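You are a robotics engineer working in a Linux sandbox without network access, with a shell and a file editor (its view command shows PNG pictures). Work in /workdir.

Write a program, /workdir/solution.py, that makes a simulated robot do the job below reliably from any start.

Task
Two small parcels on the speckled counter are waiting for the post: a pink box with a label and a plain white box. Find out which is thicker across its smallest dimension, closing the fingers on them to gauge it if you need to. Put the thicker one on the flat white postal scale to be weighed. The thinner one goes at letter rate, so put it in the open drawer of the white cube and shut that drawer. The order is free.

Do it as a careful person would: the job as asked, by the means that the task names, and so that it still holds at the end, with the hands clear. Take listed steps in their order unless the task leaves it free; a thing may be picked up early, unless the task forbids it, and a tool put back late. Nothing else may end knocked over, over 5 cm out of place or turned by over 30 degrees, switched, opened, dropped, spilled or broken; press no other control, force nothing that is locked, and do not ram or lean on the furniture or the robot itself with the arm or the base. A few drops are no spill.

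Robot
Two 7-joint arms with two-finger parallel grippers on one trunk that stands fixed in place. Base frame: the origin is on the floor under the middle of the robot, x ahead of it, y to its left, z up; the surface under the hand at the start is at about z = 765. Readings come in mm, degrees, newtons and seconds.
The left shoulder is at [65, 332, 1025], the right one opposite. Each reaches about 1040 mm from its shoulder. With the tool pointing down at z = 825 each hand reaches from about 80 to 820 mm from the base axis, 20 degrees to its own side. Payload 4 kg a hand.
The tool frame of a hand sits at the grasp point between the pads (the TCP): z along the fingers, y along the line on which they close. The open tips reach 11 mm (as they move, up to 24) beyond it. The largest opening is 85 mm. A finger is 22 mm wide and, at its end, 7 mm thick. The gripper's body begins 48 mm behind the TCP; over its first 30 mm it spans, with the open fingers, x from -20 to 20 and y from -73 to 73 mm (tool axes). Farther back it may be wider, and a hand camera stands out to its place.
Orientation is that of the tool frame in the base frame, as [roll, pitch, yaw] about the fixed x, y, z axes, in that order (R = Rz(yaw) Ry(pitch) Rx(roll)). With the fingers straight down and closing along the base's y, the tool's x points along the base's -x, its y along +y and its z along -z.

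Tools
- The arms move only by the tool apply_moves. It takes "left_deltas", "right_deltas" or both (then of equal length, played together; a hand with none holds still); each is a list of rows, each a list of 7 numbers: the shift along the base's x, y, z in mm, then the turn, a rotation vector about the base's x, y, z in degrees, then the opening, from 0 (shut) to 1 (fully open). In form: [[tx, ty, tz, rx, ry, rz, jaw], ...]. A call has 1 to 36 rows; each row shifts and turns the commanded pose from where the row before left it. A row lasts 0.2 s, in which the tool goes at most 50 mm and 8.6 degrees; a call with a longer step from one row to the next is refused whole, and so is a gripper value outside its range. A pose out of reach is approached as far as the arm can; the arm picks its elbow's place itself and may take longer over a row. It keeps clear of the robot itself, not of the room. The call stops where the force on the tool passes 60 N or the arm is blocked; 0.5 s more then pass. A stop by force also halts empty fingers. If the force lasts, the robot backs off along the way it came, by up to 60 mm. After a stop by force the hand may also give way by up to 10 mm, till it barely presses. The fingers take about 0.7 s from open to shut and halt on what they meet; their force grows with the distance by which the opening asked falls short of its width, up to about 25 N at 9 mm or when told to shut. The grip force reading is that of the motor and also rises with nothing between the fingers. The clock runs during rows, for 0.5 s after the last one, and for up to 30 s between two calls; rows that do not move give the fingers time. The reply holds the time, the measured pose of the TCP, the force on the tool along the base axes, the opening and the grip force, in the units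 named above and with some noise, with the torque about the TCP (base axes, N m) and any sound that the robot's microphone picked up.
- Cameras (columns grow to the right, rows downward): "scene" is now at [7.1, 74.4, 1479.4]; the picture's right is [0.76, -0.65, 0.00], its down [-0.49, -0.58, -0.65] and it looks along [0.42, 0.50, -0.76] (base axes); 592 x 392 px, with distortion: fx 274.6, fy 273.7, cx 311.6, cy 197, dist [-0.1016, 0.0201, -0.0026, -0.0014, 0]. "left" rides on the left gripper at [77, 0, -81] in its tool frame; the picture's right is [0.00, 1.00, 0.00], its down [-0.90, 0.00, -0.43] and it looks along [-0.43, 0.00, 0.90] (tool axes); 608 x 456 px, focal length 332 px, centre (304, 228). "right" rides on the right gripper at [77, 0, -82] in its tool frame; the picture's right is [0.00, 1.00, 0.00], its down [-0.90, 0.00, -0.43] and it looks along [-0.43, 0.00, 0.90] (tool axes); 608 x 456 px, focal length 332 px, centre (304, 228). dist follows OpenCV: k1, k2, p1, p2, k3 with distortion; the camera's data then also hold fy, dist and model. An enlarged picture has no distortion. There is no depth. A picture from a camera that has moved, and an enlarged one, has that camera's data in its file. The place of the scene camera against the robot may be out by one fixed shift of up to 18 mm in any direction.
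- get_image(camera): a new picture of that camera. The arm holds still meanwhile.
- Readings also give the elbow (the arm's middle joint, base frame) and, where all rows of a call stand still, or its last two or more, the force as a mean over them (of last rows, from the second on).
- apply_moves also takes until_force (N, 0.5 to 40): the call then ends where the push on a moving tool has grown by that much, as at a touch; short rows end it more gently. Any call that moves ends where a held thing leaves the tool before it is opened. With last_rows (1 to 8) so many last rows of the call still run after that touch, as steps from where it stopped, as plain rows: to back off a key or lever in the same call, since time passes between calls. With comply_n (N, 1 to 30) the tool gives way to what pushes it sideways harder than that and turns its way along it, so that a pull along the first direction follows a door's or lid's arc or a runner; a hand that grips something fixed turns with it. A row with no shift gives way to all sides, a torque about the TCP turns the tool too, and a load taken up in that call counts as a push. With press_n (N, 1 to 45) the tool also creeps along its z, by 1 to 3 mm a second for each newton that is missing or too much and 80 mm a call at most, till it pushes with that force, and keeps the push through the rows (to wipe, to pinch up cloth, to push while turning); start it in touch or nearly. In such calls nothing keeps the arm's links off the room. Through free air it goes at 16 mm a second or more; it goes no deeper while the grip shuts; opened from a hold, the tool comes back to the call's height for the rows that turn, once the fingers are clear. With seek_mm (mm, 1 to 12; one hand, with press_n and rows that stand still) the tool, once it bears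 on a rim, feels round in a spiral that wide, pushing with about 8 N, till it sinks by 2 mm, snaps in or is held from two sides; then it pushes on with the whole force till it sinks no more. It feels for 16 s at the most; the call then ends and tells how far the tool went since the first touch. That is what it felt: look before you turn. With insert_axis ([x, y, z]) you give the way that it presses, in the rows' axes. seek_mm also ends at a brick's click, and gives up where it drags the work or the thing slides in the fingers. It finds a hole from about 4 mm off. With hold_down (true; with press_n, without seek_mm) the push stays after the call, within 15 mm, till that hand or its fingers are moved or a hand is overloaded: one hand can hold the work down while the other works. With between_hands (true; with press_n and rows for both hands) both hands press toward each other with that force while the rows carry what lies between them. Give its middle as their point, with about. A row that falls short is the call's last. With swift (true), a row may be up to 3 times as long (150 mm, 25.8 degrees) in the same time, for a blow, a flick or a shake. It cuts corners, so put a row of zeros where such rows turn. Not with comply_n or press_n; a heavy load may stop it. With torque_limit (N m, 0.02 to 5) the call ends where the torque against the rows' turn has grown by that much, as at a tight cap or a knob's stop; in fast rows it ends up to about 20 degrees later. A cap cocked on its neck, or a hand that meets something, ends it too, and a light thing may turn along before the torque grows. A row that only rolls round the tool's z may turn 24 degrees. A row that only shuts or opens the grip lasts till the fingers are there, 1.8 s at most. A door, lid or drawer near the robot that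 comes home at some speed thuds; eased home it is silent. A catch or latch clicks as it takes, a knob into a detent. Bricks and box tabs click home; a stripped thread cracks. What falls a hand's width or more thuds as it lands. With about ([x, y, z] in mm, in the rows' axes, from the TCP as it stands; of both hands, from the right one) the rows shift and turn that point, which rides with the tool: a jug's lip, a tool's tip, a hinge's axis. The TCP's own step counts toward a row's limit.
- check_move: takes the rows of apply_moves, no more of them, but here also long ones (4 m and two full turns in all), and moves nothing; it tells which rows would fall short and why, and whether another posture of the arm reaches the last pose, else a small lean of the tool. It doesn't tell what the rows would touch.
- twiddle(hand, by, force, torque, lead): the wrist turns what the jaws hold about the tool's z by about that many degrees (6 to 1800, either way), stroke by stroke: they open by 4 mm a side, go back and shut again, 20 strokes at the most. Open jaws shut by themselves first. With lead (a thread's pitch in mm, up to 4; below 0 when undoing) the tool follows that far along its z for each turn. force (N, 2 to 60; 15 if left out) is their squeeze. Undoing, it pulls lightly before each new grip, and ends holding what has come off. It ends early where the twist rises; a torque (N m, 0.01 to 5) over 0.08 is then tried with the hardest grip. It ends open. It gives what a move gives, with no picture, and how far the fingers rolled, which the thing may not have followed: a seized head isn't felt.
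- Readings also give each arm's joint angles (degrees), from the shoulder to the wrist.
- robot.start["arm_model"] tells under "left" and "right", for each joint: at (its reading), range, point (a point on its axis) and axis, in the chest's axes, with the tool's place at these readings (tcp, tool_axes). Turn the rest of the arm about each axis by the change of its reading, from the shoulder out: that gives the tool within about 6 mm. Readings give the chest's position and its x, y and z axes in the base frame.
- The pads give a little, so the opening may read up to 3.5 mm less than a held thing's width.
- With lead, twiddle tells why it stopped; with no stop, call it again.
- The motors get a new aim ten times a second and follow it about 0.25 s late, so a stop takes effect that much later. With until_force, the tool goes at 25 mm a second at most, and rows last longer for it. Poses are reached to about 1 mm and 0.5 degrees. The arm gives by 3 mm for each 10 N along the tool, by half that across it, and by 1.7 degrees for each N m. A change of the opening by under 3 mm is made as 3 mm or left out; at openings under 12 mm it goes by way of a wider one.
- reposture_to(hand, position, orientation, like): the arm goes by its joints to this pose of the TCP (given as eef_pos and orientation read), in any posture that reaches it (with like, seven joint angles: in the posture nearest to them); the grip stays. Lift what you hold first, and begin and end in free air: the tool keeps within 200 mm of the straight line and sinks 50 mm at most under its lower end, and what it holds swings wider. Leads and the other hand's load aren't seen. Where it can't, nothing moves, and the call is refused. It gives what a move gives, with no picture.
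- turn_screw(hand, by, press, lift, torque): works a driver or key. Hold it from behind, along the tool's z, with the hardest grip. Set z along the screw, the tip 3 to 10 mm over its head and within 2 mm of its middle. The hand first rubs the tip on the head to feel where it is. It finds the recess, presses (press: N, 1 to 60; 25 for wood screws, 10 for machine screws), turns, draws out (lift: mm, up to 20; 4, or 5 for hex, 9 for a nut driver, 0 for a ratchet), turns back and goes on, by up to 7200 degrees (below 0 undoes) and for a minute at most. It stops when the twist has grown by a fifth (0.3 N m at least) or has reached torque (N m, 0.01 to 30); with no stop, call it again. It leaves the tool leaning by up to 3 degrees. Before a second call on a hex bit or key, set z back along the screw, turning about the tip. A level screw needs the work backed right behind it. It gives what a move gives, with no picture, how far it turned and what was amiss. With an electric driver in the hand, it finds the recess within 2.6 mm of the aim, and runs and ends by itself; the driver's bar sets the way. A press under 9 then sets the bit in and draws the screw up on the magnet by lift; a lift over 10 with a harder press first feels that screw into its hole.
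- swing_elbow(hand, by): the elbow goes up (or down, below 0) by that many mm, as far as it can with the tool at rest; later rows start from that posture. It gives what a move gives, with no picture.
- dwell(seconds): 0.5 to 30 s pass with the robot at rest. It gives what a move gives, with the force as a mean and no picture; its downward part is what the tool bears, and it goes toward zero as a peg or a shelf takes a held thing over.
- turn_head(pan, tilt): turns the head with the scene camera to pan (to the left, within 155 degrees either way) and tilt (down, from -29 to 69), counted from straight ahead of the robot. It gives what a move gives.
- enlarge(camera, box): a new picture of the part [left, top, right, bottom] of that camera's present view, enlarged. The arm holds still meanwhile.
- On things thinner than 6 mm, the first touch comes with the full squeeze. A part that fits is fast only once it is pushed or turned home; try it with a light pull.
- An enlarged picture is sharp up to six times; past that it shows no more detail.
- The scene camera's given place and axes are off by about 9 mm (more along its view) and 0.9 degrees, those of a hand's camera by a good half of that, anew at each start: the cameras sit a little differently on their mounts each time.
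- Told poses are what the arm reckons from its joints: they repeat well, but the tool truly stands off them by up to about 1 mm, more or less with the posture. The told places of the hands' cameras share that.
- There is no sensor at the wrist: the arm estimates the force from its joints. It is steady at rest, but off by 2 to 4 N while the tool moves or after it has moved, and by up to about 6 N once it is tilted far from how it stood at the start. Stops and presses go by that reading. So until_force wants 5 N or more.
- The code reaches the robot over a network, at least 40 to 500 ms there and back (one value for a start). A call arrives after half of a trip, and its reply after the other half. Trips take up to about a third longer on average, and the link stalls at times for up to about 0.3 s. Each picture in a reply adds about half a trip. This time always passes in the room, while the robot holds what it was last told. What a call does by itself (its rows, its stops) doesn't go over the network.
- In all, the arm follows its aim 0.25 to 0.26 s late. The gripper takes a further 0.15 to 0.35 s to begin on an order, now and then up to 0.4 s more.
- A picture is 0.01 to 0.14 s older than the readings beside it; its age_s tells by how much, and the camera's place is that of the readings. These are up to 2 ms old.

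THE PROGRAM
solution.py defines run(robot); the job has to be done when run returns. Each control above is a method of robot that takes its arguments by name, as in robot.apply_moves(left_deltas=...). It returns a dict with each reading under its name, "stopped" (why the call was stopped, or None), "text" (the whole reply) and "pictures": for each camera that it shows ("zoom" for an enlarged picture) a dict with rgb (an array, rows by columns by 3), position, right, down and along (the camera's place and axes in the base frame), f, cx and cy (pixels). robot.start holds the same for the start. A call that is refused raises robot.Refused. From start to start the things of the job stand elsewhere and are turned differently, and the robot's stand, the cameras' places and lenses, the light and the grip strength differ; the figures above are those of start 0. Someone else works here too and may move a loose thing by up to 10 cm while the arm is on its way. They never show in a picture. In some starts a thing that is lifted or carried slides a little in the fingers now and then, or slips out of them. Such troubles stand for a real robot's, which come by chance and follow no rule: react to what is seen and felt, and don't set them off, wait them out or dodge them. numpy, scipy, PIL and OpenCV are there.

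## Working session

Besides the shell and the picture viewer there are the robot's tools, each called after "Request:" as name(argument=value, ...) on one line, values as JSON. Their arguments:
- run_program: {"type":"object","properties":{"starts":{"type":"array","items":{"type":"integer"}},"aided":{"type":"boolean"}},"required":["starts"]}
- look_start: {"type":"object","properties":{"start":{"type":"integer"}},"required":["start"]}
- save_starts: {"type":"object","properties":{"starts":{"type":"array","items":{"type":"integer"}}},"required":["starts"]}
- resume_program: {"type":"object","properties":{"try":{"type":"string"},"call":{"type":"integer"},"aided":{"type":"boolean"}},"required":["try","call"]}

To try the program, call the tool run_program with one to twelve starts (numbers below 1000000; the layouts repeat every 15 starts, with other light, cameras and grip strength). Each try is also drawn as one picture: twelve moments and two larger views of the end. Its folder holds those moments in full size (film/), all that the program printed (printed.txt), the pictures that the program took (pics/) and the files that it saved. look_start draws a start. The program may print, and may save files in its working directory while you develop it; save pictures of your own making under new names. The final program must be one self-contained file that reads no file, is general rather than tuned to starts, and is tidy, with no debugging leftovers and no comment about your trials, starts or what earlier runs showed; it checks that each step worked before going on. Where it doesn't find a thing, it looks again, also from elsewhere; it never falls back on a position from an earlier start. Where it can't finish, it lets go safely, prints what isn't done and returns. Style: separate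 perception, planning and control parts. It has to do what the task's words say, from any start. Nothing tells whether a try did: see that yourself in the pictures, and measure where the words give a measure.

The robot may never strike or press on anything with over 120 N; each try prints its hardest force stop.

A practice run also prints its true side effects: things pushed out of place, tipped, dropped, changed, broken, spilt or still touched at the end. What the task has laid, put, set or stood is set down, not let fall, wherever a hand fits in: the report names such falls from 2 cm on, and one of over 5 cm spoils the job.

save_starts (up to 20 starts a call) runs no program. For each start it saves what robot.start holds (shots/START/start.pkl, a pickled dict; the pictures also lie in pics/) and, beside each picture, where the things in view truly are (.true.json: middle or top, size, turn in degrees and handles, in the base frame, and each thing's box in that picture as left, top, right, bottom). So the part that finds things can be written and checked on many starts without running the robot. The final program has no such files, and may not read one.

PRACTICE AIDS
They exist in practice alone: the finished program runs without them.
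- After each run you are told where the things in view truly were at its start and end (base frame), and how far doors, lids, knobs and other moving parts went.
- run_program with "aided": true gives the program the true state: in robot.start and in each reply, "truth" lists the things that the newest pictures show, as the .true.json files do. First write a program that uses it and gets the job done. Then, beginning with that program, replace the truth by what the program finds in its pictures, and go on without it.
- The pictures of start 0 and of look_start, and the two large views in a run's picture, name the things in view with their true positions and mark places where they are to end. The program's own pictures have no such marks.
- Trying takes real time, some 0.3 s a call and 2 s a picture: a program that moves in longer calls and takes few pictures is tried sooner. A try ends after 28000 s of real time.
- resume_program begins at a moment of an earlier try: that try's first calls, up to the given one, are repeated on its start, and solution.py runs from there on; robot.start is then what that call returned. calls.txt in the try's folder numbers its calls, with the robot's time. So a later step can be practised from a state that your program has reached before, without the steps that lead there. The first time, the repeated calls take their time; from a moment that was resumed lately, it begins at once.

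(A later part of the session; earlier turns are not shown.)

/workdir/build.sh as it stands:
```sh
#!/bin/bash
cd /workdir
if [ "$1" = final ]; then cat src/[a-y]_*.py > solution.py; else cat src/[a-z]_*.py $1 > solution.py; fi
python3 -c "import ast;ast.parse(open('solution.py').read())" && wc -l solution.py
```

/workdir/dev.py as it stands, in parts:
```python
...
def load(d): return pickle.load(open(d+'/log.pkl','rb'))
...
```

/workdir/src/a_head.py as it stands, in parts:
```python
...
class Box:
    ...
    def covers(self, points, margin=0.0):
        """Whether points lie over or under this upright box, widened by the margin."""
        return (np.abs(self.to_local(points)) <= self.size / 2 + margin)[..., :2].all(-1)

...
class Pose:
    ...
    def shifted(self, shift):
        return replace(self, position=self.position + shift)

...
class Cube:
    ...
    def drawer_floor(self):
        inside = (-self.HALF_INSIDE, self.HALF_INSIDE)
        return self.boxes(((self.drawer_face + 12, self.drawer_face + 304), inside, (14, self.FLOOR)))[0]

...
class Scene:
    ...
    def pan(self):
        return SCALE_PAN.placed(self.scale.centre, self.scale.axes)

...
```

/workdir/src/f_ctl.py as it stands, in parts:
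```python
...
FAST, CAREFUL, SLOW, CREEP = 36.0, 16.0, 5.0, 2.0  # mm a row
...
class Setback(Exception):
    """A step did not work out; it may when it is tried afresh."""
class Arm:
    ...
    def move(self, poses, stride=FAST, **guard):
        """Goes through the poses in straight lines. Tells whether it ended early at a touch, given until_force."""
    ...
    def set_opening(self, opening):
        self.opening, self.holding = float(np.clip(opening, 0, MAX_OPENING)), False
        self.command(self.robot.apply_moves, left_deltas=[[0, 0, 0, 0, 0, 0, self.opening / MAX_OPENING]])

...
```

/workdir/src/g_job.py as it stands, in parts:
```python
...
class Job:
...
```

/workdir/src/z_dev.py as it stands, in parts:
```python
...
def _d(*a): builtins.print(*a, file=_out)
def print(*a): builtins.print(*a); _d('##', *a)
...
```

Request:
run_program(starts=[3,4,5,6,7,8,9,10,11,12,13,14], aided=true)

```text
start 3: the program ran to its end; ended at 300 s after 128 calls; force stops 0; side effects: none; picture: runs/009_start3/film.png
truly, at the start (base frame, mm): tag pack middle [439.0, 209.0, 815.0], turned -95.0 degrees; postal scale pan top [594.0, 448.0, 783.0], turned 0.0 degrees; clip box middle [405.0, 578.0, 777.0], turned -155.0 degrees; white cube lower drawer compartment top [431.0, 872.0, 786.0], turned -90.0 degrees; white cube lower drawer middle [413.0, 872.0, 835.0], slid to 200.0 (shut 0.0, open 225.0); white cube upper drawer middle [613.0, 872.0, 995.0], slid to 0.0 (shut 0.0, open 225.0); beaded wooden stand middle [630.0, 860.0, 1179.0], turned 0.0 degrees; white backdrop board middle [374.0, -135.0, 767.0], turned 3.0 degrees; postal scale middle [594.0, 430.0, 774.0], turned 0.0 degrees; white cube middle [645.0, 872.0, 938.0], turned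 -90.0 degrees; postal scale tare button middle [649.0, 344.0, 784.0], slid to -0.0 (shut 0.0, open 2.0)
truly, at the end (base frame, mm): tag pack middle [595.0, 448.0, 833.0], turned -90.0 degrees; white cube lower drawer middle [613.0, 872.0, 835.0], slid to 0.0 (shut 0.0, open 225.0); sewing machine start button middle [507.0, -660.0, 950.0], slid to -0.0 (shut 0.0, open 3.0); postal scale middle [594.0, 430.0, 774.0], turned 0.0 degrees; postal scale tare button middle [649.0, 344.0, 784.0], slid to -0.0 (shut 0.0, open 2.0); sewing machine needle bar middle [556.0, -675.0, 899.0], slid to 0.3 (shut 0.0, open 20.0); sewing machine bobbin door middle [442.0, -675.0, 806.0], turned to 0.0 degrees (shut 0.0, open 92.0); sewing machine presser foot middle [571.0, -675.0, 877.0], slid to 0.1 (shut 0.0, open 12.0); white backdrop board middle [374.0, -135.0, 767.0], turned 3.0 degrees; leather bookmark middle [320.0, -670.0, 766.0], turned -90.0 degrees
truly, parts that move: white cube lower drawer slides from 0 (shut) to 225 (open) mm: 200 at the start, -0 to 200 on the way, 0 at the end; white cube upper drawer slides from 0 (shut) to 225 (open) mm: 0 at the start, 0 to 0 on the way, 0 at the end; postal scale tare button slides from 0 (shut) to 2 (open) mm: -0 at the start, -0 to -0 on the way, -0 at the end; white desk upper corner drawer slides from 0 (shut) to 268 (open) mm: 0 at the start, 0 to 0 on the way, 0 at the end; white desk lower corner drawer slides from 0 (shut) to 268 (open) mm: 0 at the start, 0 to 0 on the way, 0 at the end; sewing machine start button slides from 0 (shut) to 3 (open) mm: -0 at the start, -0 to -0 on the way, -0 at the end; sewing machine needle bar slides from 0 (shut) to 20 (open) mm: 0.3 at the start, 0.3 to 0.3 on the way, 0.3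 at the end; sewing machine bobbin door turns from 0 (shut) to 92 (open) degrees: 0 at the start, 0 to 0 on the way, 0 at the end
Thickness: pink 24 mm, white 48 mm.
Setback with the pink parcel: it slipped out of the fingers.
Setback with the pink parcel: it slipped out of the fingers.
The pink parcel is in the drawer.
The drawer is shut.
Setback with the white parcel: it slipped out of the fingers.
The white parcel is on the scale.

start 4: the program ran to its end; ended at 241 s after 104 calls; force stops 0; side effects: none; picture: runs/009_start4/film.png
truly, at the start (base frame, mm): tag pack middle [423.0, 147.0, 815.0], turned -113.0 degrees; postal scale pan top [610.0, 348.0, 783.0], turned 0.0 degrees; clip box middle [384.0, 372.0, 777.0], turned -128.0 degrees; white cube lower drawer compartment top [431.0, 772.0, 786.0], turned -90.0 degrees; white cube lower drawer middle [413.0, 772.0, 835.0], slid to 200.0 (shut 0.0, open 225.0); white backdrop board middle [390.0, -235.0, 767.0], turned 3.0 degrees; scrunchie middle [180.0, 650.0, 738.0], turned 52.0 degrees; white cube upper drawer middle [613.0, 772.0, 995.0], slid to 0.0 (shut 0.0, open 225.0); beaded wooden stand middle [630.0, 760.0, 1179.0], turned 0.0 degrees; postal scale middle [610.0, 330.0, 774.0], turned 0.0 degrees; scrunchie middle [180.0, 750.0, 738.0], turned 1.0 degrees
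truly, at the end (base frame, mm): tag pack middle [611.0, 347.0, 833.0], turned -90.0 degrees; white cube lower drawer middle [613.0, 772.0, 835.0], slid to 0.0 (shut 0.0, open 225.0); postal scale middle [610.0, 330.0, 774.0], turned 0.0 degrees; white backdrop board middle [390.0, -235.0, 767.0], turned 3.0 degrees; postal scale tare button middle [665.0, 244.0, 784.0], slid to -0.0 (shut 0.0, open 2.0)
truly, parts that move: white cube lower drawer slides from 0 (shut) to 225 (open) mm: 200 at the start, -0 to 200 on the way, 0 at the end; white cube upper drawer slides from 0 (shut) to 225 (open) mm: 0 at the start, 0 to 0 on the way, 0 at the end; postal scale tare button slides from 0 (shut) to 2 (open) mm: -0 at the start, -0 to -0 on the way, -0 at the end; white desk upper corner drawer slides from 0 (shut) to 268 (open) mm: 0 at the start, 0 to 0 on the way, 0 at the end; white desk lower corner drawer slides from 0 (shut) to 268 (open) mm: 0 at the start, 0 to 0 on the way, 0 at the end
Thickness: pink 24 mm, white 49 mm.
Setback with the pink parcel: it slipped out of the fingers.
Setback with the pink parcel: it slipped out of the fingers.
The pink parcel is in the drawer.
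The drawer is shut.
The white parcel is on the scale.

start 5: the program ran to its end; ended at 206 s after 89 calls; force stops 0; side effects: none; picture: runs/009_start5/film.png
truly, at the start (base frame, mm): tag pack middle [321.0, 238.0, 815.0], turned 117.0 degrees; postal scale pan top [610.0, 419.0, 783.0], turned 0.0 degrees; clip box middle [436.0, 386.0, 777.0], turned -107.0 degrees; white cube lower drawer middle [363.0, 772.0, 835.0], slid to 200.0 (shut 0.0, open 225.0); white backdrop board middle [390.0, -164.0, 767.0], turned 3.0 degrees; postal scale middle [610.0, 401.0, 774.0], turned 0.0 degrees; scrunchie middle [130.0, 650.0, 738.0], turned 52.0 degrees
truly, at the end (base frame, mm): tag pack middle [611.0, 418.0, 833.0], turned 89.0 degrees; white cube lower drawer middle [563.0, 772.0, 835.0], slid to 0.0 (shut 0.0, open 225.0); postal scale middle [610.0, 401.0, 774.0], turned 0.0 degrees; postal scale tare button middle [665.0, 315.0, 784.0], slid to -0.0 (shut 0.0, open 2.0); white backdrop board middle [390.0, -164.0, 767.0], turned 3.0 degrees; white cube upper drawer middle [563.0, 772.0, 995.0], slid to 0.0 (shut 0.0, open 225.0)
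truly, parts that move: white cube lower drawer slides from 0 (shut) to 225 (open) mm: 200 at the start, -0 to 200 on the way, 0 at the end; postal scale tare button slides from 0 (shut) to 2 (open) mm: -0 at the start, -0 to -0 on the way, -0 at the end; white cube upper drawer slides from 0 (shut) to 225 (open) mm: 0 at the start, 0 to 0 on the way, 0 at the end
Thickness: pink 24 mm, white 49 mm.
Setback with the pink parcel: it slipped out of the fingers.
The pink parcel is in the drawer.
The drawer is shut.
The white parcel is on the scale.

start 6: the program ran to its end; ended at 243 s after 105 calls; force stops 0; side effects: none; picture: runs/009_start6/film.png
truly, at the start (base frame, mm): tag pack middle [498.0, 194.0, 815.0], turned -103.0 degrees; postal scale pan top [660.0, 301.0, 783.0], turned 0.0 degrees; clip box middle [435.0, 329.0, 777.0], turned -77.0 degrees; white cube lower drawer compartment top [431.0, 772.0, 786.0], turned -90.0 degrees; white cube lower drawer middle [413.0, 772.0, 835.0], slid to 200.0 (shut 0.0, open 225.0); white backdrop board middle [440.0, -282.0, 767.0], turned 3.0 degrees
truly, at the end (base frame, mm): tag pack middle [661.0, 301.0, 833.0], turned -90.0 degrees; white cube lower drawer middle [613.0, 772.0, 835.0], slid to 0.0 (shut 0.0, open 225.0); white backdrop board middle [440.0, -282.0, 767.0], turned 3.0 degrees; label printer print button middle [611.0, 690.0, 1272.0], slid to -0.0 (shut 0.0, open 3.0); postal scale middle [660.0, 283.0, 774.0], turned 0.0 degrees
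truly, parts that move: white cube lower drawer slides from 0 (shut) to 225 (open) mm: 200 at the start, -0 to 200 on the way, 0 at the end; label printer print button slides from 0 (shut) to 3 (open) mm: -0 at the start, -0 to -0 on the way, -0 at the end; white cube upper drawer slides from 0 (shut) to 225 (open) mm: 0 at the start, 0 to 0 on the way, 0 at the end; postal scale tare button slides from 0 (shut) to 2 (open) mm: -0 at the start, -0 to -0 on the way, -0 at the end; white desk upper corner drawer slides from 0 (shut) to 268 (open) mm: 0 at the start, 0 to 0 on the way, 0 at the end; white desk lower corner drawer slides from 0 (shut) to 268 (open) mm: 0 at the start, 0 to 0 on the way, 0 at the end; white desk wide drawer slides from 0 (shut) to 268 (open) mm: 0 at the start, 0 to 0 on the way, 0 at the end
Thickness: pink 24 mm, white 48 mm.
Setback with the pink parcel: it slipped out of the fingers.
The pink parcel is in the drawer.
The drawer is shut.
Setback with the white parcel: it slipped out of the fingers.
The white parcel is on the scale.

start 7: the program ran to its end; ended at 176 s after 68 calls; force stops 0; side effects: none; picture: runs/009_start7/film.png
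truly, at the start (base frame, mm): tag pack middle [378.0, 268.0, 815.0], turned -95.0 degrees; postal scale pan top [610.0, 344.0, 783.0], turned 0.0 degrees; clip box middle [351.0, 383.0, 777.0], turned 92.0 degrees; white cube lower drawer compartment top [381.0, 822.0, 786.0], turned -90.0 degrees; white cube lower drawer middle [363.0, 822.0, 835.0], slid to 200.0 (shut 0.0, open 225.0); beaded wooden stand middle [580.0, 810.0, 1179.0], turned 0.0 degrees; white backdrop board middle [390.0, -239.0, 767.0], turned 3.0 degrees; white cube upper drawer middle [563.0, 822.0, 995.0], slid to 0.0 (shut 0.0, open 225.0); label printer middle [565.0, 835.0, 1276.0], turned -55.0 degrees; white cube middle [595.0, 822.0, 938.0], turned -90.0 degrees
truly, at the end (base frame, mm): tag pack middle [610.0, 343.0, 833.0], turned -90.0 degrees; white cube lower drawer middle [563.0, 822.0, 835.0], slid to 0.0 (shut 0.0, open 225.0); sewing machine start button middle [457.0, -710.0, 950.0], slid to -0.0 (shut 0.0, open 3.0); postal scale middle [610.0, 326.0, 774.0], turned 0.0 degrees; white backdrop board middle [390.0, -239.0, 767.0], turned 3.0 degrees; label printer print button middle [561.0, 740.0, 1272.0], slid to -0.0 (shut 0.0, open 3.0); sewing machine needle bar middle [506.0, -725.0, 899.0], slid to 0.3 (shut 0.0, open 20.0); postal scale tare button middle [665.0, 240.0, 784.0], slid to -0.0 (shut 0.0, open 2.0); sewing machine presser foot middle [521.0, -725.0, 877.0], slid to 0.1 (shut 0.0, open 12.0)
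truly, parts that move: white cube lower drawer slides from 0 (shut) to 225 (open) mm: 200 at the start, -0 to 200 on the way, 0 at the end; white cube upper drawer slides from 0 (shut) to 225 (open) mm: 0 at the start, 0 to 0 on the way, 0 at the end; postal scale tare button slides from 0 (shut) to 2 (open) mm: -0 at the start, -0 to -0 on the way, -0 at the end; white desk upper corner drawer slides from 0 (shut) to 268 (open) mm: 0 at the start, 0 to 0 on the way, 0 at the end; white desk lower corner drawer slides from 0 (shut) to 268 (open) mm: 0 at the start, 0 to 0 on the way, 0 at the end; sewing machine start button slides from 0 (shut) to 3 (open) mm: -0 at the start, -0 to -0 on the way, -0 at the end; label printer print button slides from 0 (shut) to 3 (open) mm: -0 at the start, -0 to -0 on the way, -0 at the end; sewing machine needle bar slides from 0 (shut) to 20 (open) mm: 0.3 at the start, 0.3 to 0.3 on the way, 0.3 at the end
Thickness: pink 24 mm, white 49 mm.
The pink parcel is in the drawer.
The drawer is shut.
The white parcel is on the scale.

start 8: the program ran to its end; ended at 197 s after 80 calls; force stops 0; side effects: none; picture: runs/009_start8/film.png
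truly, at the start (base frame, mm): tag pack middle [314.0, 97.0, 815.0], turned 58.0 degrees; postal scale pan top [610.0, 252.0, 783.0], turned 0.0 degrees; clip box middle [426.0, 436.0, 777.0], turned -50.0 degrees; white cube lower drawer middle [363.0, 872.0, 835.0], slid to 200.0 (shut 0.0, open 225.0); postal scale middle [610.0, 234.0, 774.0], turned 0.0 degrees; postal scale tare button middle [665.0, 148.0, 784.0], slid to -0.0 (shut 0.0, open 2.0); white cube upper drawer middle [563.0, 872.0, 995.0], slid to 0.0 (shut 0.0, open 225.0); beaded wooden stand middle [580.0, 860.0, 1179.0], turned 0.0 degrees
truly, at the end (base frame, mm): tag pack middle [609.0, 251.0, 833.0], turned 90.0 degrees; white cube lower drawer middle [563.0, 872.0, 835.0], slid to 0.0 (shut 0.0, open 225.0); sewing machine reverse button middle [457.0, -660.0, 985.0], slid to -0.0 (shut 0.0, open 3.0); sewing machine start button middle [457.0, -660.0, 950.0], slid to -0.0 (shut 0.0, open 3.0); white backdrop board middle [390.0, -331.0, 767.0], turned 3.0 degrees; sewing machine needle bar middle [506.0, -675.0, 899.0], slid to 0.3 (shut 0.0, open 20.0); postal scale middle [610.0, 234.0, 774.0], turned 0.0 degrees; sewing machine presser foot middle [521.0, -675.0, 877.0], slid to 0.1 (shut 0.0, open 12.0); sewing machine bobbin door middle [392.0, -675.0, 806.0], turned to 0.0 degrees (shut 0.0, open 92.0); leather bookmark middle [270.0, -670.0, 766.0], turned -90.0 degrees
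truly, parts that move: white cube lower drawer slides from 0 (shut) to 225 (open) mm: 200 at the start, -0 to 200 on the way, 0 at the end; postal scale tare button slides from 0 (shut) to 2 (open) mm: -0 at the start, -0 to -0 on the way, -0 at the end; white cube upper drawer slides from 0 (shut) to 225 (open) mm: 0 at the start, 0 to 0 on the way, 0 at the end; white desk lower corner drawer slides from 0 (shut) to 268 (open) mm: 0 at the start, 0 to 0 on the way, 0 at the end; sewing machine reverse button slides from 0 (shut) to 3 (open) mm: -0 at the start, -0 to -0 on the way, -0 at the end; sewing machine start button slides from 0 (shut) to 3 (open) mm: -0 at the start, -0 to -0 on the way, -0 at the end; sewing machine needle bar slides from 0 (shut) to 20 (open) mm: 0.3 at the start, 0.3 to 0.3 on the way, 0.3 at the end; sewing machine presser foot slides from 0 (shut) to 12 (open) mm: 0.1 at the start, 0.1 to 0.1 on the way, 0.1 at the end
Thickness: pink 24 mm, white 48 mm.
Setback with the pink parcel: it is not where it was.
The pink parcel is in the drawer.
The drawer is shut.
The white parcel is on the scale.

start 9: the program ran to its end; ended at 163 s after 68 calls; force stops 0; side effects: none; picture: runs/009_start9/film.png
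truly, at the start (base frame, mm): tag pack middle [412.0, 241.0, 815.0], turned 100.0 degrees; postal scale pan top [660.0, 384.0, 783.0], turned 0.0 degrees; clip box middle [414.0, 500.0, 777.0], turned -122.0 degrees; white cube lower drawer middle [413.0, 872.0, 835.0], slid to 200.0 (shut 0.0, open 225.0); white backdrop board middle [440.0, -199.0, 767.0], turned 3.0 degrees; label printer print button middle [611.0, 790.0, 1272.0], slid to -0.0 (shut 0.0, open 3.0)
truly, at the end (base frame, mm): tag pack middle [662.0, 384.0, 833.0], turned 90.0 degrees; white cube lower drawer middle [613.0, 872.0, 835.0], slid to 0.0 (shut 0.0, open 225.0); sewing machine reverse button middle [507.0, -660.0, 985.0], slid to -0.0 (shut 0.0, open 3.0); sewing machine start button middle [507.0, -660.0, 950.0], slid to -0.0 (shut 0.0, open 3.0); postal scale middle [660.0, 366.0, 774.0], turned 0.0 degrees; sewing machine needle bar middle [556.0, -675.0, 899.0], slid to 0.3 (shut 0.0, open 20.0); white backdrop board middle [440.0, -199.0, 767.0], turned 3.0 degrees; sewing machine bobbin door middle [442.0, -675.0, 806.0], turned to 0.0 degrees (shut 0.0, open 92.0); sewing machine presser foot middle [571.0, -675.0, 877.0], slid to 0.1 (shut 0.0, open 12.0); leather bookmark middle [320.0, -670.0, 766.0], turned -90.0 degrees
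truly, parts that move: white cube lower drawer slides from 0 (shut) to 225 (open) mm: 200 at the start, -0 to 200 on the way, 0 at the end; label printer print button slides from 0 (shut) to 3 (open) mm: -0 at the start, -0 to -0 on the way, -0 at the end; postal scale tare button slides from 0 (shut) to 2 (open) mm: -0 at the start, -0 to -0 on the way, -0 at the end; white cube upper drawer slides from 0 (shut) to 225 (open) mm: 0 at the start, 0 to 0 on the way, 0 at the end; white desk upper corner drawer slides from 0 (shut) to 268 (open) mm: 0 at the start, 0 to 0 on the way, 0 at the end; white desk lower corner drawer slides from 0 (shut) to 268 (open) mm: 0 at the start, 0 to 0 on the way, 0 at the end; label printer lid turns from 0 (shut) to 80 (open) degrees: -0 at the start, -0 to -0 on the way, -0 at the end; sewing machine reverse button slides from 0 (shut) to 3 (open) mm: -0 at the start, -0 to -0 on the way, -0 at the end
Thickness: pink 24 mm, white 48 mm.
The pink parcel is in the drawer.
The drawer is shut.
The white parcel is on the scale.

start 10: the program ran to its end; ended at 244 s after 92 calls; force stops 0; side effects: none; picture: runs/009_start10/film.png
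truly, at the start (base frame, mm): tag pack middle [412.0, 332.0, 815.0], turned -167.0 degrees; postal scale pan top [610.0, 545.0, 783.0], turned 0.0 degrees; clip box middle [310.0, 400.0, 777.0], turned 70.0 degrees; white cube lower drawer compartment top [381.0, 822.0, 786.0], turned -90.0 degrees; white cube lower drawer middle [363.0, 822.0, 835.0], slid to 200.0 (shut 0.0, open 225.0); white backdrop board middle [390.0, -38.0, 767.0], turned 3.0 degrees; label printer print button middle [561.0, 740.0, 1272.0], slid to -0.0 (shut 0.0, open 3.0); beaded wooden stand middle [580.0, 810.0, 1179.0], turned 0.0 degrees; white cube upper drawer middle [563.0, 822.0, 995.0], slid to 0.0 (shut 0.0, open 225.0); label printer middle [565.0, 835.0, 1276.0], turned -55.0 degrees; postal scale middle [610.0, 527.0, 774.0], turned 0.0 degrees; label printer lid middle [564.0, 834.0, 1331.0], turned to -0.0 degrees (shut 0.0, open 80.0); postal scale tare button middle [665.0, 441.0, 784.0], slid to -0.0 (shut 0.0, open 2.0)
truly, at the end (base frame, mm): tag pack middle [610.0, 544.0, 833.0], turned -90.0 degrees; white cube lower drawer middle [563.0, 822.0, 835.0], slid to 0.0 (shut 0.0, open 225.0); sewing machine start button middle [457.0, -710.0, 950.0], slid to -0.0 (shut 0.0, open 3.0); postal scale middle [610.0, 527.0, 774.0], turned 0.0 degrees; postal scale tare button middle [665.0, 441.0, 784.0], slid to -0.0 (shut 0.0, open 2.0); label printer print button middle [561.0, 740.0, 1272.0], slid to -0.0 (shut 0.0, open 3.0); sewing machine needle bar middle [506.0, -725.0, 899.0], slid to 0.3 (shut 0.0, open 20.0); sewing machine presser foot middle [521.0, -725.0, 877.0], slid to 0.1 (shut 0.0, open 12.0)
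truly, parts that move: white cube lower drawer slides from 0 (shut) to 225 (open) mm: 200 at the start, -0 to 200 on the way, 0 at the end; label printer print button slides from 0 (shut) to 3 (open) mm: -0 at the start, -0 to -0 on the way, -0 at the end; white cube upper drawer slides from 0 (shut) to 225 (open) mm: 0 at the start, 0 to 0 on the way, 0 at the end; label printer lid turns from 0 (shut) to 80 (open) degrees: -0 at the start, -0 to -0 on the way, -0 at the end; postal scale tare button slides from 0 (shut) to 2 (open) mm: -0 at the start, -0 to -0 on the way, -0 at the end; white desk upper corner drawer slides from 0 (shut) to 268 (open) mm: 0 at the start, 0 to 0 on the way, 0 at the end; white desk lower corner drawer slides from 0 (shut) to 268 (open) mm: 0 at the start, 0 to 0 on the way, 0 at the end; sewing machine start button slides from 0 (shut) to 3 (open) mm: -0 at the start, -0 to -0 on the way, -0 at the end
Thickness: pink 24 mm, white 49 mm.
Setback with the pink parcel: it slipped out of the fingers.
The pink parcel is in the drawer.
The drawer is shut.
The white parcel is on the scale.

start 11: the program ran to its end; ended at 423 s after 175 calls; force stops 0; side effects: none; picture: runs/009_start11/film.png
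truly, at the start (base frame, mm): tag pack middle [514.0, 99.0, 815.0], turned -101.0 degrees; postal scale pan top [662.0, 398.0, 783.0], turned 0.0 degrees; clip box middle [464.0, 512.0, 777.0], turned -137.0 degrees; white cube lower drawer compartment top [481.0, 822.0, 786.0], turned -90.0 degrees; white cube lower drawer middle [463.0, 822.0, 835.0], slid to 200.0 (shut 0.0, open 225.0); label printer print button middle [661.0, 740.0, 1272.0], slid to -0.0 (shut 0.0, open 3.0); beaded wooden stand middle [680.0, 810.0, 1179.0], turned 0.0 degrees; white cube upper drawer middle [663.0, 822.0, 995.0], slid to 0.0 (shut 0.0, open 225.0); scrunchie middle [230.0, 700.0, 738.0], turned 52.0 degrees; label printer middle [665.0, 835.0, 1276.0], turned -55.0 degrees; white backdrop board middle [442.0, -185.0, 767.0], turned 3.0 degrees
truly, at the end (base frame, mm): tag pack middle [663.0, 397.0, 833.0], turned -90.0 degrees; white cube lower drawer middle [663.0, 822.0, 835.0], slid to 0.0 (shut 0.0, open 225.0); postal scale middle [662.0, 380.0, 774.0], turned 0.0 degrees; white backdrop board middle [442.0, -185.0, 767.0], turned 3.0 degrees
truly, parts that move: white cube lower drawer slides from 0 (shut) to 225 (open) mm: 200 at the start, -0 to 200 on the way, 0 at the end; label printer print button slides from 0 (shut) to 3 (open) mm: -0 at the start, -0 to -0 on the way, -0 at the end; white cube upper drawer slides from 0 (shut) to 225 (open) mm: 0 at the start, 0 to 0 on the way, 0 at the end; postal scale tare button slides from 0 (shut) to 2 (open) mm: -0 at the start, -0 to -0 on the way, -0 at the end; white desk upper corner drawer slides from 0 (shut) to 268 (open) mm: 0 at the start, 0 to 0 on the way, 0 at the end; white desk lower corner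 drawer slides from 0 (shut) to 268 (open) mm: 0 at the start, 0 to 0 on the way, 0 at the end; label printer lid turns from 0 (shut) to 80 (open) degrees: -0 at the start, -0 to -0 on the way, -0 at the end
Thickness: pink 24 mm, white 48 mm.
Setback with the pink parcel: it slipped out of the fingers.
Setback with the pink parcel: it slipped out of the fingers.
Setback with the pink parcel: it is not where it was.
Setback with the pink parcel: it slipped out of the fingers.
The pink parcel is in the drawer.
The drawer is shut.
Setback with the white parcel: it slipped out of the fingers.
Setback with the white parcel: it slipped out of the fingers.
The white parcel is on the scale.

start 12: the program ran to its end; ended at 206 s after 80 calls; force stops 0; side effects: none; picture: runs/009_start12/film.png
truly, at the start (base frame, mm): tag pack middle [345.0, 62.0, 815.0], turned -144.0 degrees; postal scale pan top [660.0, 216.0, 783.0], turned 0.0 degrees; clip box middle [399.0, 384.0, 777.0], turned -123.0 degrees; white cube lower drawer compartment top [431.0, 822.0, 786.0], turned -90.0 degrees; white cube lower drawer middle [413.0, 822.0, 835.0], slid to 200.0 (shut 0.0, open 225.0); beaded wooden stand middle [630.0, 810.0, 1179.0], turned 0.0 degrees; postal scale middle [660.0, 198.0, 774.0], turned 0.0 degrees; white cube upper drawer middle [613.0, 822.0, 995.0], slid to 0.0 (shut 0.0, open 225.0); postal scale tare button middle [715.0, 112.0, 784.0], slid to -0.0 (shut 0.0, open 2.0)
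truly, at the end (base frame, mm): tag pack middle [661.0, 216.0, 833.0], turned -90.0 degrees; white cube lower drawer middle [613.0, 822.0, 835.0], slid to 0.0 (shut 0.0, open 225.0); white backdrop board middle [440.0, -367.0, 767.0], turned 3.0 degrees; sewing machine start button middle [507.0, -710.0, 950.0], slid to -0.0 (shut 0.0, open 3.0)
truly, parts that move: white cube lower drawer slides from 0 (shut) to 225 (open) mm: 200 at the start, -0 to 200 on the way, 0 at the end; white cube upper drawer slides from 0 (shut) to 225 (open) mm: 0 at the start, 0 to 0 on the way, 0 at the end; postal scale tare button slides from 0 (shut) to 2 (open) mm: -0 at the start, -0 to -0 on the way, -0 at the end; white desk upper corner drawer slides from 0 (shut) to 268 (open) mm: 0 at the start, 0 to 0 on the way, 0 at the end; white desk lower corner drawer slides from 0 (shut) to 268 (open) mm: 0 at the start, 0 to 0 on the way, 0 at the end; sewing machine start button slides from 0 (shut) to 3 (open) mm: -0 at the start, -0 to -0 on the way, -0 at the end
Thickness: pink 24 mm, white 48 mm.
Setback with the pink parcel: it is not where it was.
The pink parcel is in the drawer.
The drawer is shut.
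The white parcel is on the scale.

start 13: the program ran to its end; ended at 235 s after 113 calls; force stops 0; side effects: none; picture: runs/009_start13/film.png
truly, at the start (base frame, mm): tag pack middle [507.0, 109.0, 815.0], turned -40.0 degrees; postal scale pan top [660.0, 327.0, 783.0], turned 0.0 degrees; clip box middle [443.0, 455.0, 777.0], turned 137.0 degrees; white cube lower drawer compartment top [431.0, 872.0, 786.0], turned -90.0 degrees; white cube lower drawer middle [413.0, 872.0, 835.0], slid to 200.0 (shut 0.0, open 225.0); white backdrop board middle [440.0, -256.0, 767.0], turned 3.0 degrees
truly, at the end (base frame, mm): tag pack middle [661.0, 327.0, 833.0], turned -90.0 degrees; white cube lower drawer middle [613.0, 872.0, 835.0], slid to 0.0 (shut 0.0, open 225.0); sewing machine start button middle [507.0, -660.0, 950.0], slid to -0.0 (shut 0.0, open 3.0); white backdrop board middle [440.0, -256.0, 767.0], turned 3.0 degrees; sewing machine needle bar middle [556.0, -675.0, 899.0], slid to 0.3 (shut 0.0, open 20.0); postal scale middle [660.0, 309.0, 774.0], turned 0.0 degrees; sewing machine bobbin door middle [442.0, -675.0, 806.0], turned to 0.0 degrees (shut 0.0, open 92.0); sewing machine presser foot middle [571.0, -675.0, 877.0], slid to 0.1 (shut 0.0, open 12.0); leather bookmark middle [320.0, -670.0, 766.0], turned -90.0 degrees
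truly, parts that move: white cube lower drawer slides from 0 (shut) to 225 (open) mm: 200 at the start, -0 to 200 on the way, 0 at the end; postal scale tare button slides from 0 (shut) to 2 (open) mm: -0 at the start, -0 to -0 on the way, -0 at the end; white cube upper drawer slides from 0 (shut) to 225 (open) mm: 0 at the start, 0 to 0 on the way, 0 at the end; white desk upper corner drawer slides from 0 (shut) to 268 (open) mm: 0 at the start, 0 to 0 on the way, 0 at the end; white desk lower corner drawer slides from 0 (shut) to 268 (open) mm: 0 at the start, 0 to 0 on the way, 0 at the end; sewing machine start button slides from 0 (shut) to 3 (open) mm: -0 at the start, -0 to -0 on the way, -0 at the end; sewing machine needle bar slides from 0 (shut) to 20 (open) mm: 0.3 at the start, 0.3 to 0.3 on the way, 0.3 at the end; sewing machine bobbin door turns from 0 (shut) to 92 (open) degrees: 0 at the start, 0 to 0 on the way, 0 at the end
Thickness: pink 24 mm, white 48 mm.
Setback with the pink parcel: it slipped out of the fingers.
Setback with the pink parcel: it slipped out of the fingers.
The pink parcel is in the drawer.
The drawer is shut.
The white parcel is on the scale.

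start 14: the program ran to its end; ended at 174 s after 69 calls; force stops 0; side effects: none; picture: runs/009_start14/film.png
truly, at the start (base frame, mm): tag pack middle [441.0, 47.0, 815.0], turned 50.0 degrees; postal scale pan top [660.0, 209.0, 783.0], turned 0.0 degrees; clip box middle [394.0, 314.0, 777.0], turned -61.0 degrees; white cube lower drawer compartment top [431.0, 822.0, 786.0], turned -90.0 degrees; white cube lower drawer middle [413.0, 822.0, 835.0], slid to 200.0 (shut 0.0, open 225.0); beaded wooden stand middle [630.0, 810.0, 1179.0], turned 0.0 degrees; white cube upper drawer middle [613.0, 822.0, 995.0], slid to 0.0 (shut 0.0, open 225.0)
truly, at the end (base frame, mm): tag pack middle [661.0, 210.0, 833.0], turned 90.0 degrees; white cube lower drawer middle [613.0, 822.0, 835.0], slid to 0.0 (shut 0.0, open 225.0); white backdrop board middle [440.0, -374.0, 767.0], turned 3.0 degrees; sewing machine start button middle [507.0, -710.0, 950.0], slid to -0.0 (shut 0.0, open 3.0)
truly, parts that move: white cube lower drawer slides from 0 (shut) to 225 (open) mm: 200 at the start, -0 to 200 on the way, 0 at the end; white cube upper drawer slides from 0 (shut) to 225 (open) mm: 0 at the start, 0 to 0 on the way, 0 at the end; postal scale tare button slides from 0 (shut) to 2 (open) mm: -0 at the start, -0 to -0 on the way, -0 at the end; white desk upper corner drawer slides from 0 (shut) to 268 (open) mm: 0 at the start, 0 to 0 on the way, 0 at the end; white desk lower corner drawer slides from 0 (shut) to 268 (open) mm: 0 at the start, 0 to 0 on the way, 0 at the end; sewing machine start button slides from 0 (shut) to 3 (open) mm: -0 at the start, -0 to -0 on the way, -0 at the end
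Thickness: pink 24 mm, white 49 mm.
The pink parcel is in the drawer.
The drawer is shut.
The white parcel is on the scale.
```

```bash
cd /workdir && cat > slips.py <<'EOF'
import sys,glob,re,pickle,numpy as np
for d in sorted(glob.glob(f'runs/{sys.argv[1]}_*'),key=lambda d:int(d.split('start')[1])):
    lines=open(d+'/out.txt').read().split('\n'); L=pickle.load(open(d+'/log.pkl','rb'))
    calls=[]; pic=None; t_grip=None
    for i,l in enumerate(lines):
        m=re.match(r'(\d+) (\S+) ([\d.]+) (\[.*?\]).* w ([\d.]+) ([\d.]+) ?(.*)',l)
        if m:
            calls.append(m.groups())
            if 'grip/' in m.group(2): t_grip=float(m.group(3))
        m=re.match(r'\d+ pic (\d+)',l)
        if m: pic=int(m.group(1))
        if l.startswith('## Setback'):
            c,p=calls[-1],calls[-2]
            print(d[5:],l[20:60],'|',c[1].split('/')[1],c[3],'prevF',p[5],'F',c[5],'held %.0fs'%(float(c[2])-(t_grip or 0)),c[6][:18])
        if l.startswith('  refind_parcel'):
            m=re.search(r'Box\(\[(.*?)\] \[(.*?)\] yaw=(\S+) tilt=(\d+)',l); tr=''
            if m:
                c=np.array(m.group(1).split(),float)
                T=[t for j in range(pic-2,pic+1) for t in (L[j]['truth'] or []) if t['name'] in('clip box','tag pack','shelf pack')]
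                if T:
                    t=min(T[::-1],key=lambda t:np.linalg.norm(t['centre']-c)); tr=f"err {np.round(c-t['centre'])} true tilt {t['tilt']}"
            print('      ',l[19:],tr)
EOF
python3 slips.py 009; python3 slips.py 008
```

```text
009_start3 pink parcel: it slipped out of the finge | move [378.9, 673.3, 1001.0] prevF 7.6 F 0.1 held 81s stopped in row 9 (
       Box([379.1 644.1 777.6] [60.9 90.  24.3] yaw=4 tilt=0) t=2.9 s=0.86 err [1. 0. 1.] true tilt 0
009_start3 pink parcel: it slipped out of the finge | move [371.9, 532.5, 847.0] prevF 6.9 F 0.0 held 118s stopped in row 28 
       Box([374.7 542.4 776.8] [60.9 90.  24.3] yaw=-17 tilt=0) t=3.0 s=0.81 err [ 1.  0. -0.] true tilt 0
009_start3 white parcel: it slipped out of the fing | move [443.6, 446.9, 907.0] prevF 6.7 F 0.0 held 7s stopped in row 15 
       Box([454.8 419.9 815.6] [48.3 88.5 98.7] yaw=94 tilt=0) t=4.8 s=0.77 err [2. 1. 1.] true tilt 0
009_start4 pink parcel: it slipped out of the finge | move [385.2, 373.8, 844.2] prevF 8.2 F 0.0 held 2s stopped in row 4 (
       Box([385.  374.9 776.6] [60.  89.1 24.3] yaw=52 tilt=0) t=2.8 s=0.83 err [ 0.  1. -0.] true tilt 0
009_start4 pink parcel: it slipped out of the finge | move [385.2, 375.2, 844.5] prevF 8.1 F 0.0 held 1s stopped in row 4 (
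       Box([386.2 376.5 777. ] [60.  89.1 24.3] yaw=53 tilt=0) t=3.0 s=0.83 err [0. 0. 0.] true tilt 0
009_start5 pink parcel: it slipped out of the finge | move [343.8, 433.4, 845.1] prevF 6.1 F 0.0 held 6s stopped in row 15 
       Box([359.5 428.7 777.6] [60.2 89.2 24. ] yaw=152 tilt=0) t=3.1 s=0.84 err [-2.  2.  1.] true tilt 0
009_start6 pink parcel: it slipped out of the finge | move [379.1, 439.5, 992.9] prevF 6.2 F 0.0 held 80s stopped in row 10 
       Box([381.2 440.9 777.4] [60.4 89.6 23.9] yaw=-1 tilt=0) t=3.0 s=0.88 err [-1. -1.  0.] true tilt 0
009_start6 white parcel: it slipped out of the fing | move [496.9, 192.2, 904.9] prevF 6.1 F 0.1 held 2s stopped in row 4 (
       Box([500.4 185.2 815.7] [48.4 88.5 98.4] yaw=80 tilt=0) t=4.1 s=0.83 err [-1. -2.  1.] true tilt 0
009_start8 pink parcel: it is not where it was. | move [425.3, 437.4, 816.9] prevF 0.1 F 0.1 held 60s  
       Box([507.7 400.7 776. ] [59.8 89.7 23.6] yaw=132 tilt=0) t=2.9 s=0.93 err [-0.  1. -1.] true tilt 0
009_start10 pink parcel: it slipped out of the finge | move [319.5, 438.2, 844.2] prevF 6.4 F 0.0 held 5s stopped in row 6 (
       Box([312.8 419.2 776.8] [59.9 88.6 24.1] yaw=55 tilt=0) t=3.0 s=0.86 err [-0. -3. -0.] true tilt 0
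009_start11 pink parcel: it slipped out of the finge | move [430.6, 586.9, 993.8] prevF 8.6 F 0.0 held 81s stopped in row 7 (
       Box([433.5 553.5 777.7] [60.5 89.  24. ] yaw=1 tilt=0) t=3.1 s=0.86 err [2. 2. 1.] true tilt 0
009_start11 pink parcel: it slipped out of the finge | move [430.0, 491.8, 848.6] prevF 9.1 F 0.1 held 122s stopped in row 4 (
       Box([432.2 522.8 777.7] [60.5 89.  24. ] yaw=-179 tilt=0) t=3.1 s=0.87 err [1. 1. 1.] true tilt 0
009_start11 pink parcel: it is not where it was. | move [431.5, 523.0, 819.5] prevF 0.1 F 0.0 held 150s  
       Box([509.7 516.2 777.2] [60.5 89.  24. ] yaw=-176 tilt=0) t=3.6 s=0.84 err [2. 1. 0.] true tilt 0
009_start11 pink parcel: it slipped out of the finge | move [429.6, 490.6, 936.2] prevF 9.7 F 0.1 held 197s stopped in row 7 (
       Box([429.8 491.5 777.4] [60.5 89.  24. ] yaw=-1 tilt=0) t=3.1 s=0.86 err [2. 2. 0.] true tilt 0
009_start11 white parcel: it slipped out of the fing | move [515.8, 99.3, 904.2] prevF 11.0 F 0.0 held 2s stopped in row 4 (
       Box([512.6 100.9 814.2] [48.2 88.4 98.8] yaw=80 tilt=0) t=7.2 s=0.77 err [ 1.  1. -1.] true tilt 0
009_start11 white parcel: it slipped out of the fing | move [513.0, 100.8, 905.7] prevF 9.9 F 0.1 held 41s stopped in row 4 (
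       Box([518.4  99.1 814.1] [48.2 88.4 98.8] yaw=83 tilt=0) t=7.0 s=0.78 err [ 1.  1. -1.] true tilt 0
009_start12 pink parcel: it is not where it was. | move [398.2, 382.7, 818.5] prevF 0.0 F 0.2 held 61s  
       Box([461.5 457.3 776.4] [59.9 88.9 24. ] yaw=57 tilt=0) t=3.0 s=0.90 err [-2. -2. -1.] true tilt 0
009_start13 pink parcel: it slipped out of the finge | move [375.0, 716.9, 990.8] prevF 7.3 F 0.1 held 11s stopped in row 13 
       Box([370.5 682.6 778.6] [59.5 90.3 24. ] yaw=-179 tilt=0) t=3.0 s=0.90 err [-2.  1.  2.] true tilt 0
009_start13 pink parcel: it slipped out of the finge | move [330.3, 598.1, 847.0] prevF 10.0 F 0.0 held 4s stopped in row 8 (
       Box([331.4 601.9 777.2] [59.5 90.3 24. ] yaw=-179 tilt=0) t=3.1 s=0.91 err [-2. -0.  0.] true tilt 0
008_start0 white parcel: it slipped out of the fing | carry [559.4, 428.3, 904.9] prevF 6.9 F 0.1 held 6s stopped in row 19 
       Box([552.7 393.3 814.4] [48.4 88.2 99. ] yaw=91 tilt=0) t=4.7  err [-0. -3. -1.] true tilt 0
008_start1 white parcel: it slipped out of the fing | carry [482.4, 208.9, 906.8] prevF 6.6 F 0.0 held 5s stopped in row 12 
       Box([498.2 167.2 814. ] [47.8 88.2 99.9] yaw=-90 tilt=0) t=4.0  err [-2. -2. -1.] true tilt 0
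```

```bash
cd /workdir && cat > test_drop.py <<'EOF'


# ---- test only: lets each parcel go once at an awkward spot ----
import os
_rng = np.random.default_rng(int.from_bytes(os.urandom(4), 'little'))
_dropped = set()
_carry = Job.carry
def _test_carry(self, goal):
    c = self.colour
    over = self.scene.cube.drawer_floor.covers(goal.position) if c == 'pink' else self.scene.pan.covers(goal.position)
    if over and c not in _dropped:
        _dropped.add(c)
        if c == 'pink':
            off = _rng.uniform(-195, -95)
            spot = goal.shifted([0, self.scene.cube.origin[1] + off - goal.position[1], 0])
        else:
            off = _rng.uniform(-135, -60)
            spot = goal.shifted([off, 0, 0])
        self.arm.move([spot], CAREFUL)
        _d(f'## test drop {c} at {off:.0f}')
        self.arm.set_opening(self.arm.width + 6)
        raise Setback('test drop')
    _carry(self, goal)
Job.carry = _test_carry
EOF
./build.sh test_drop.py
```

```text
1517 solution.py
```

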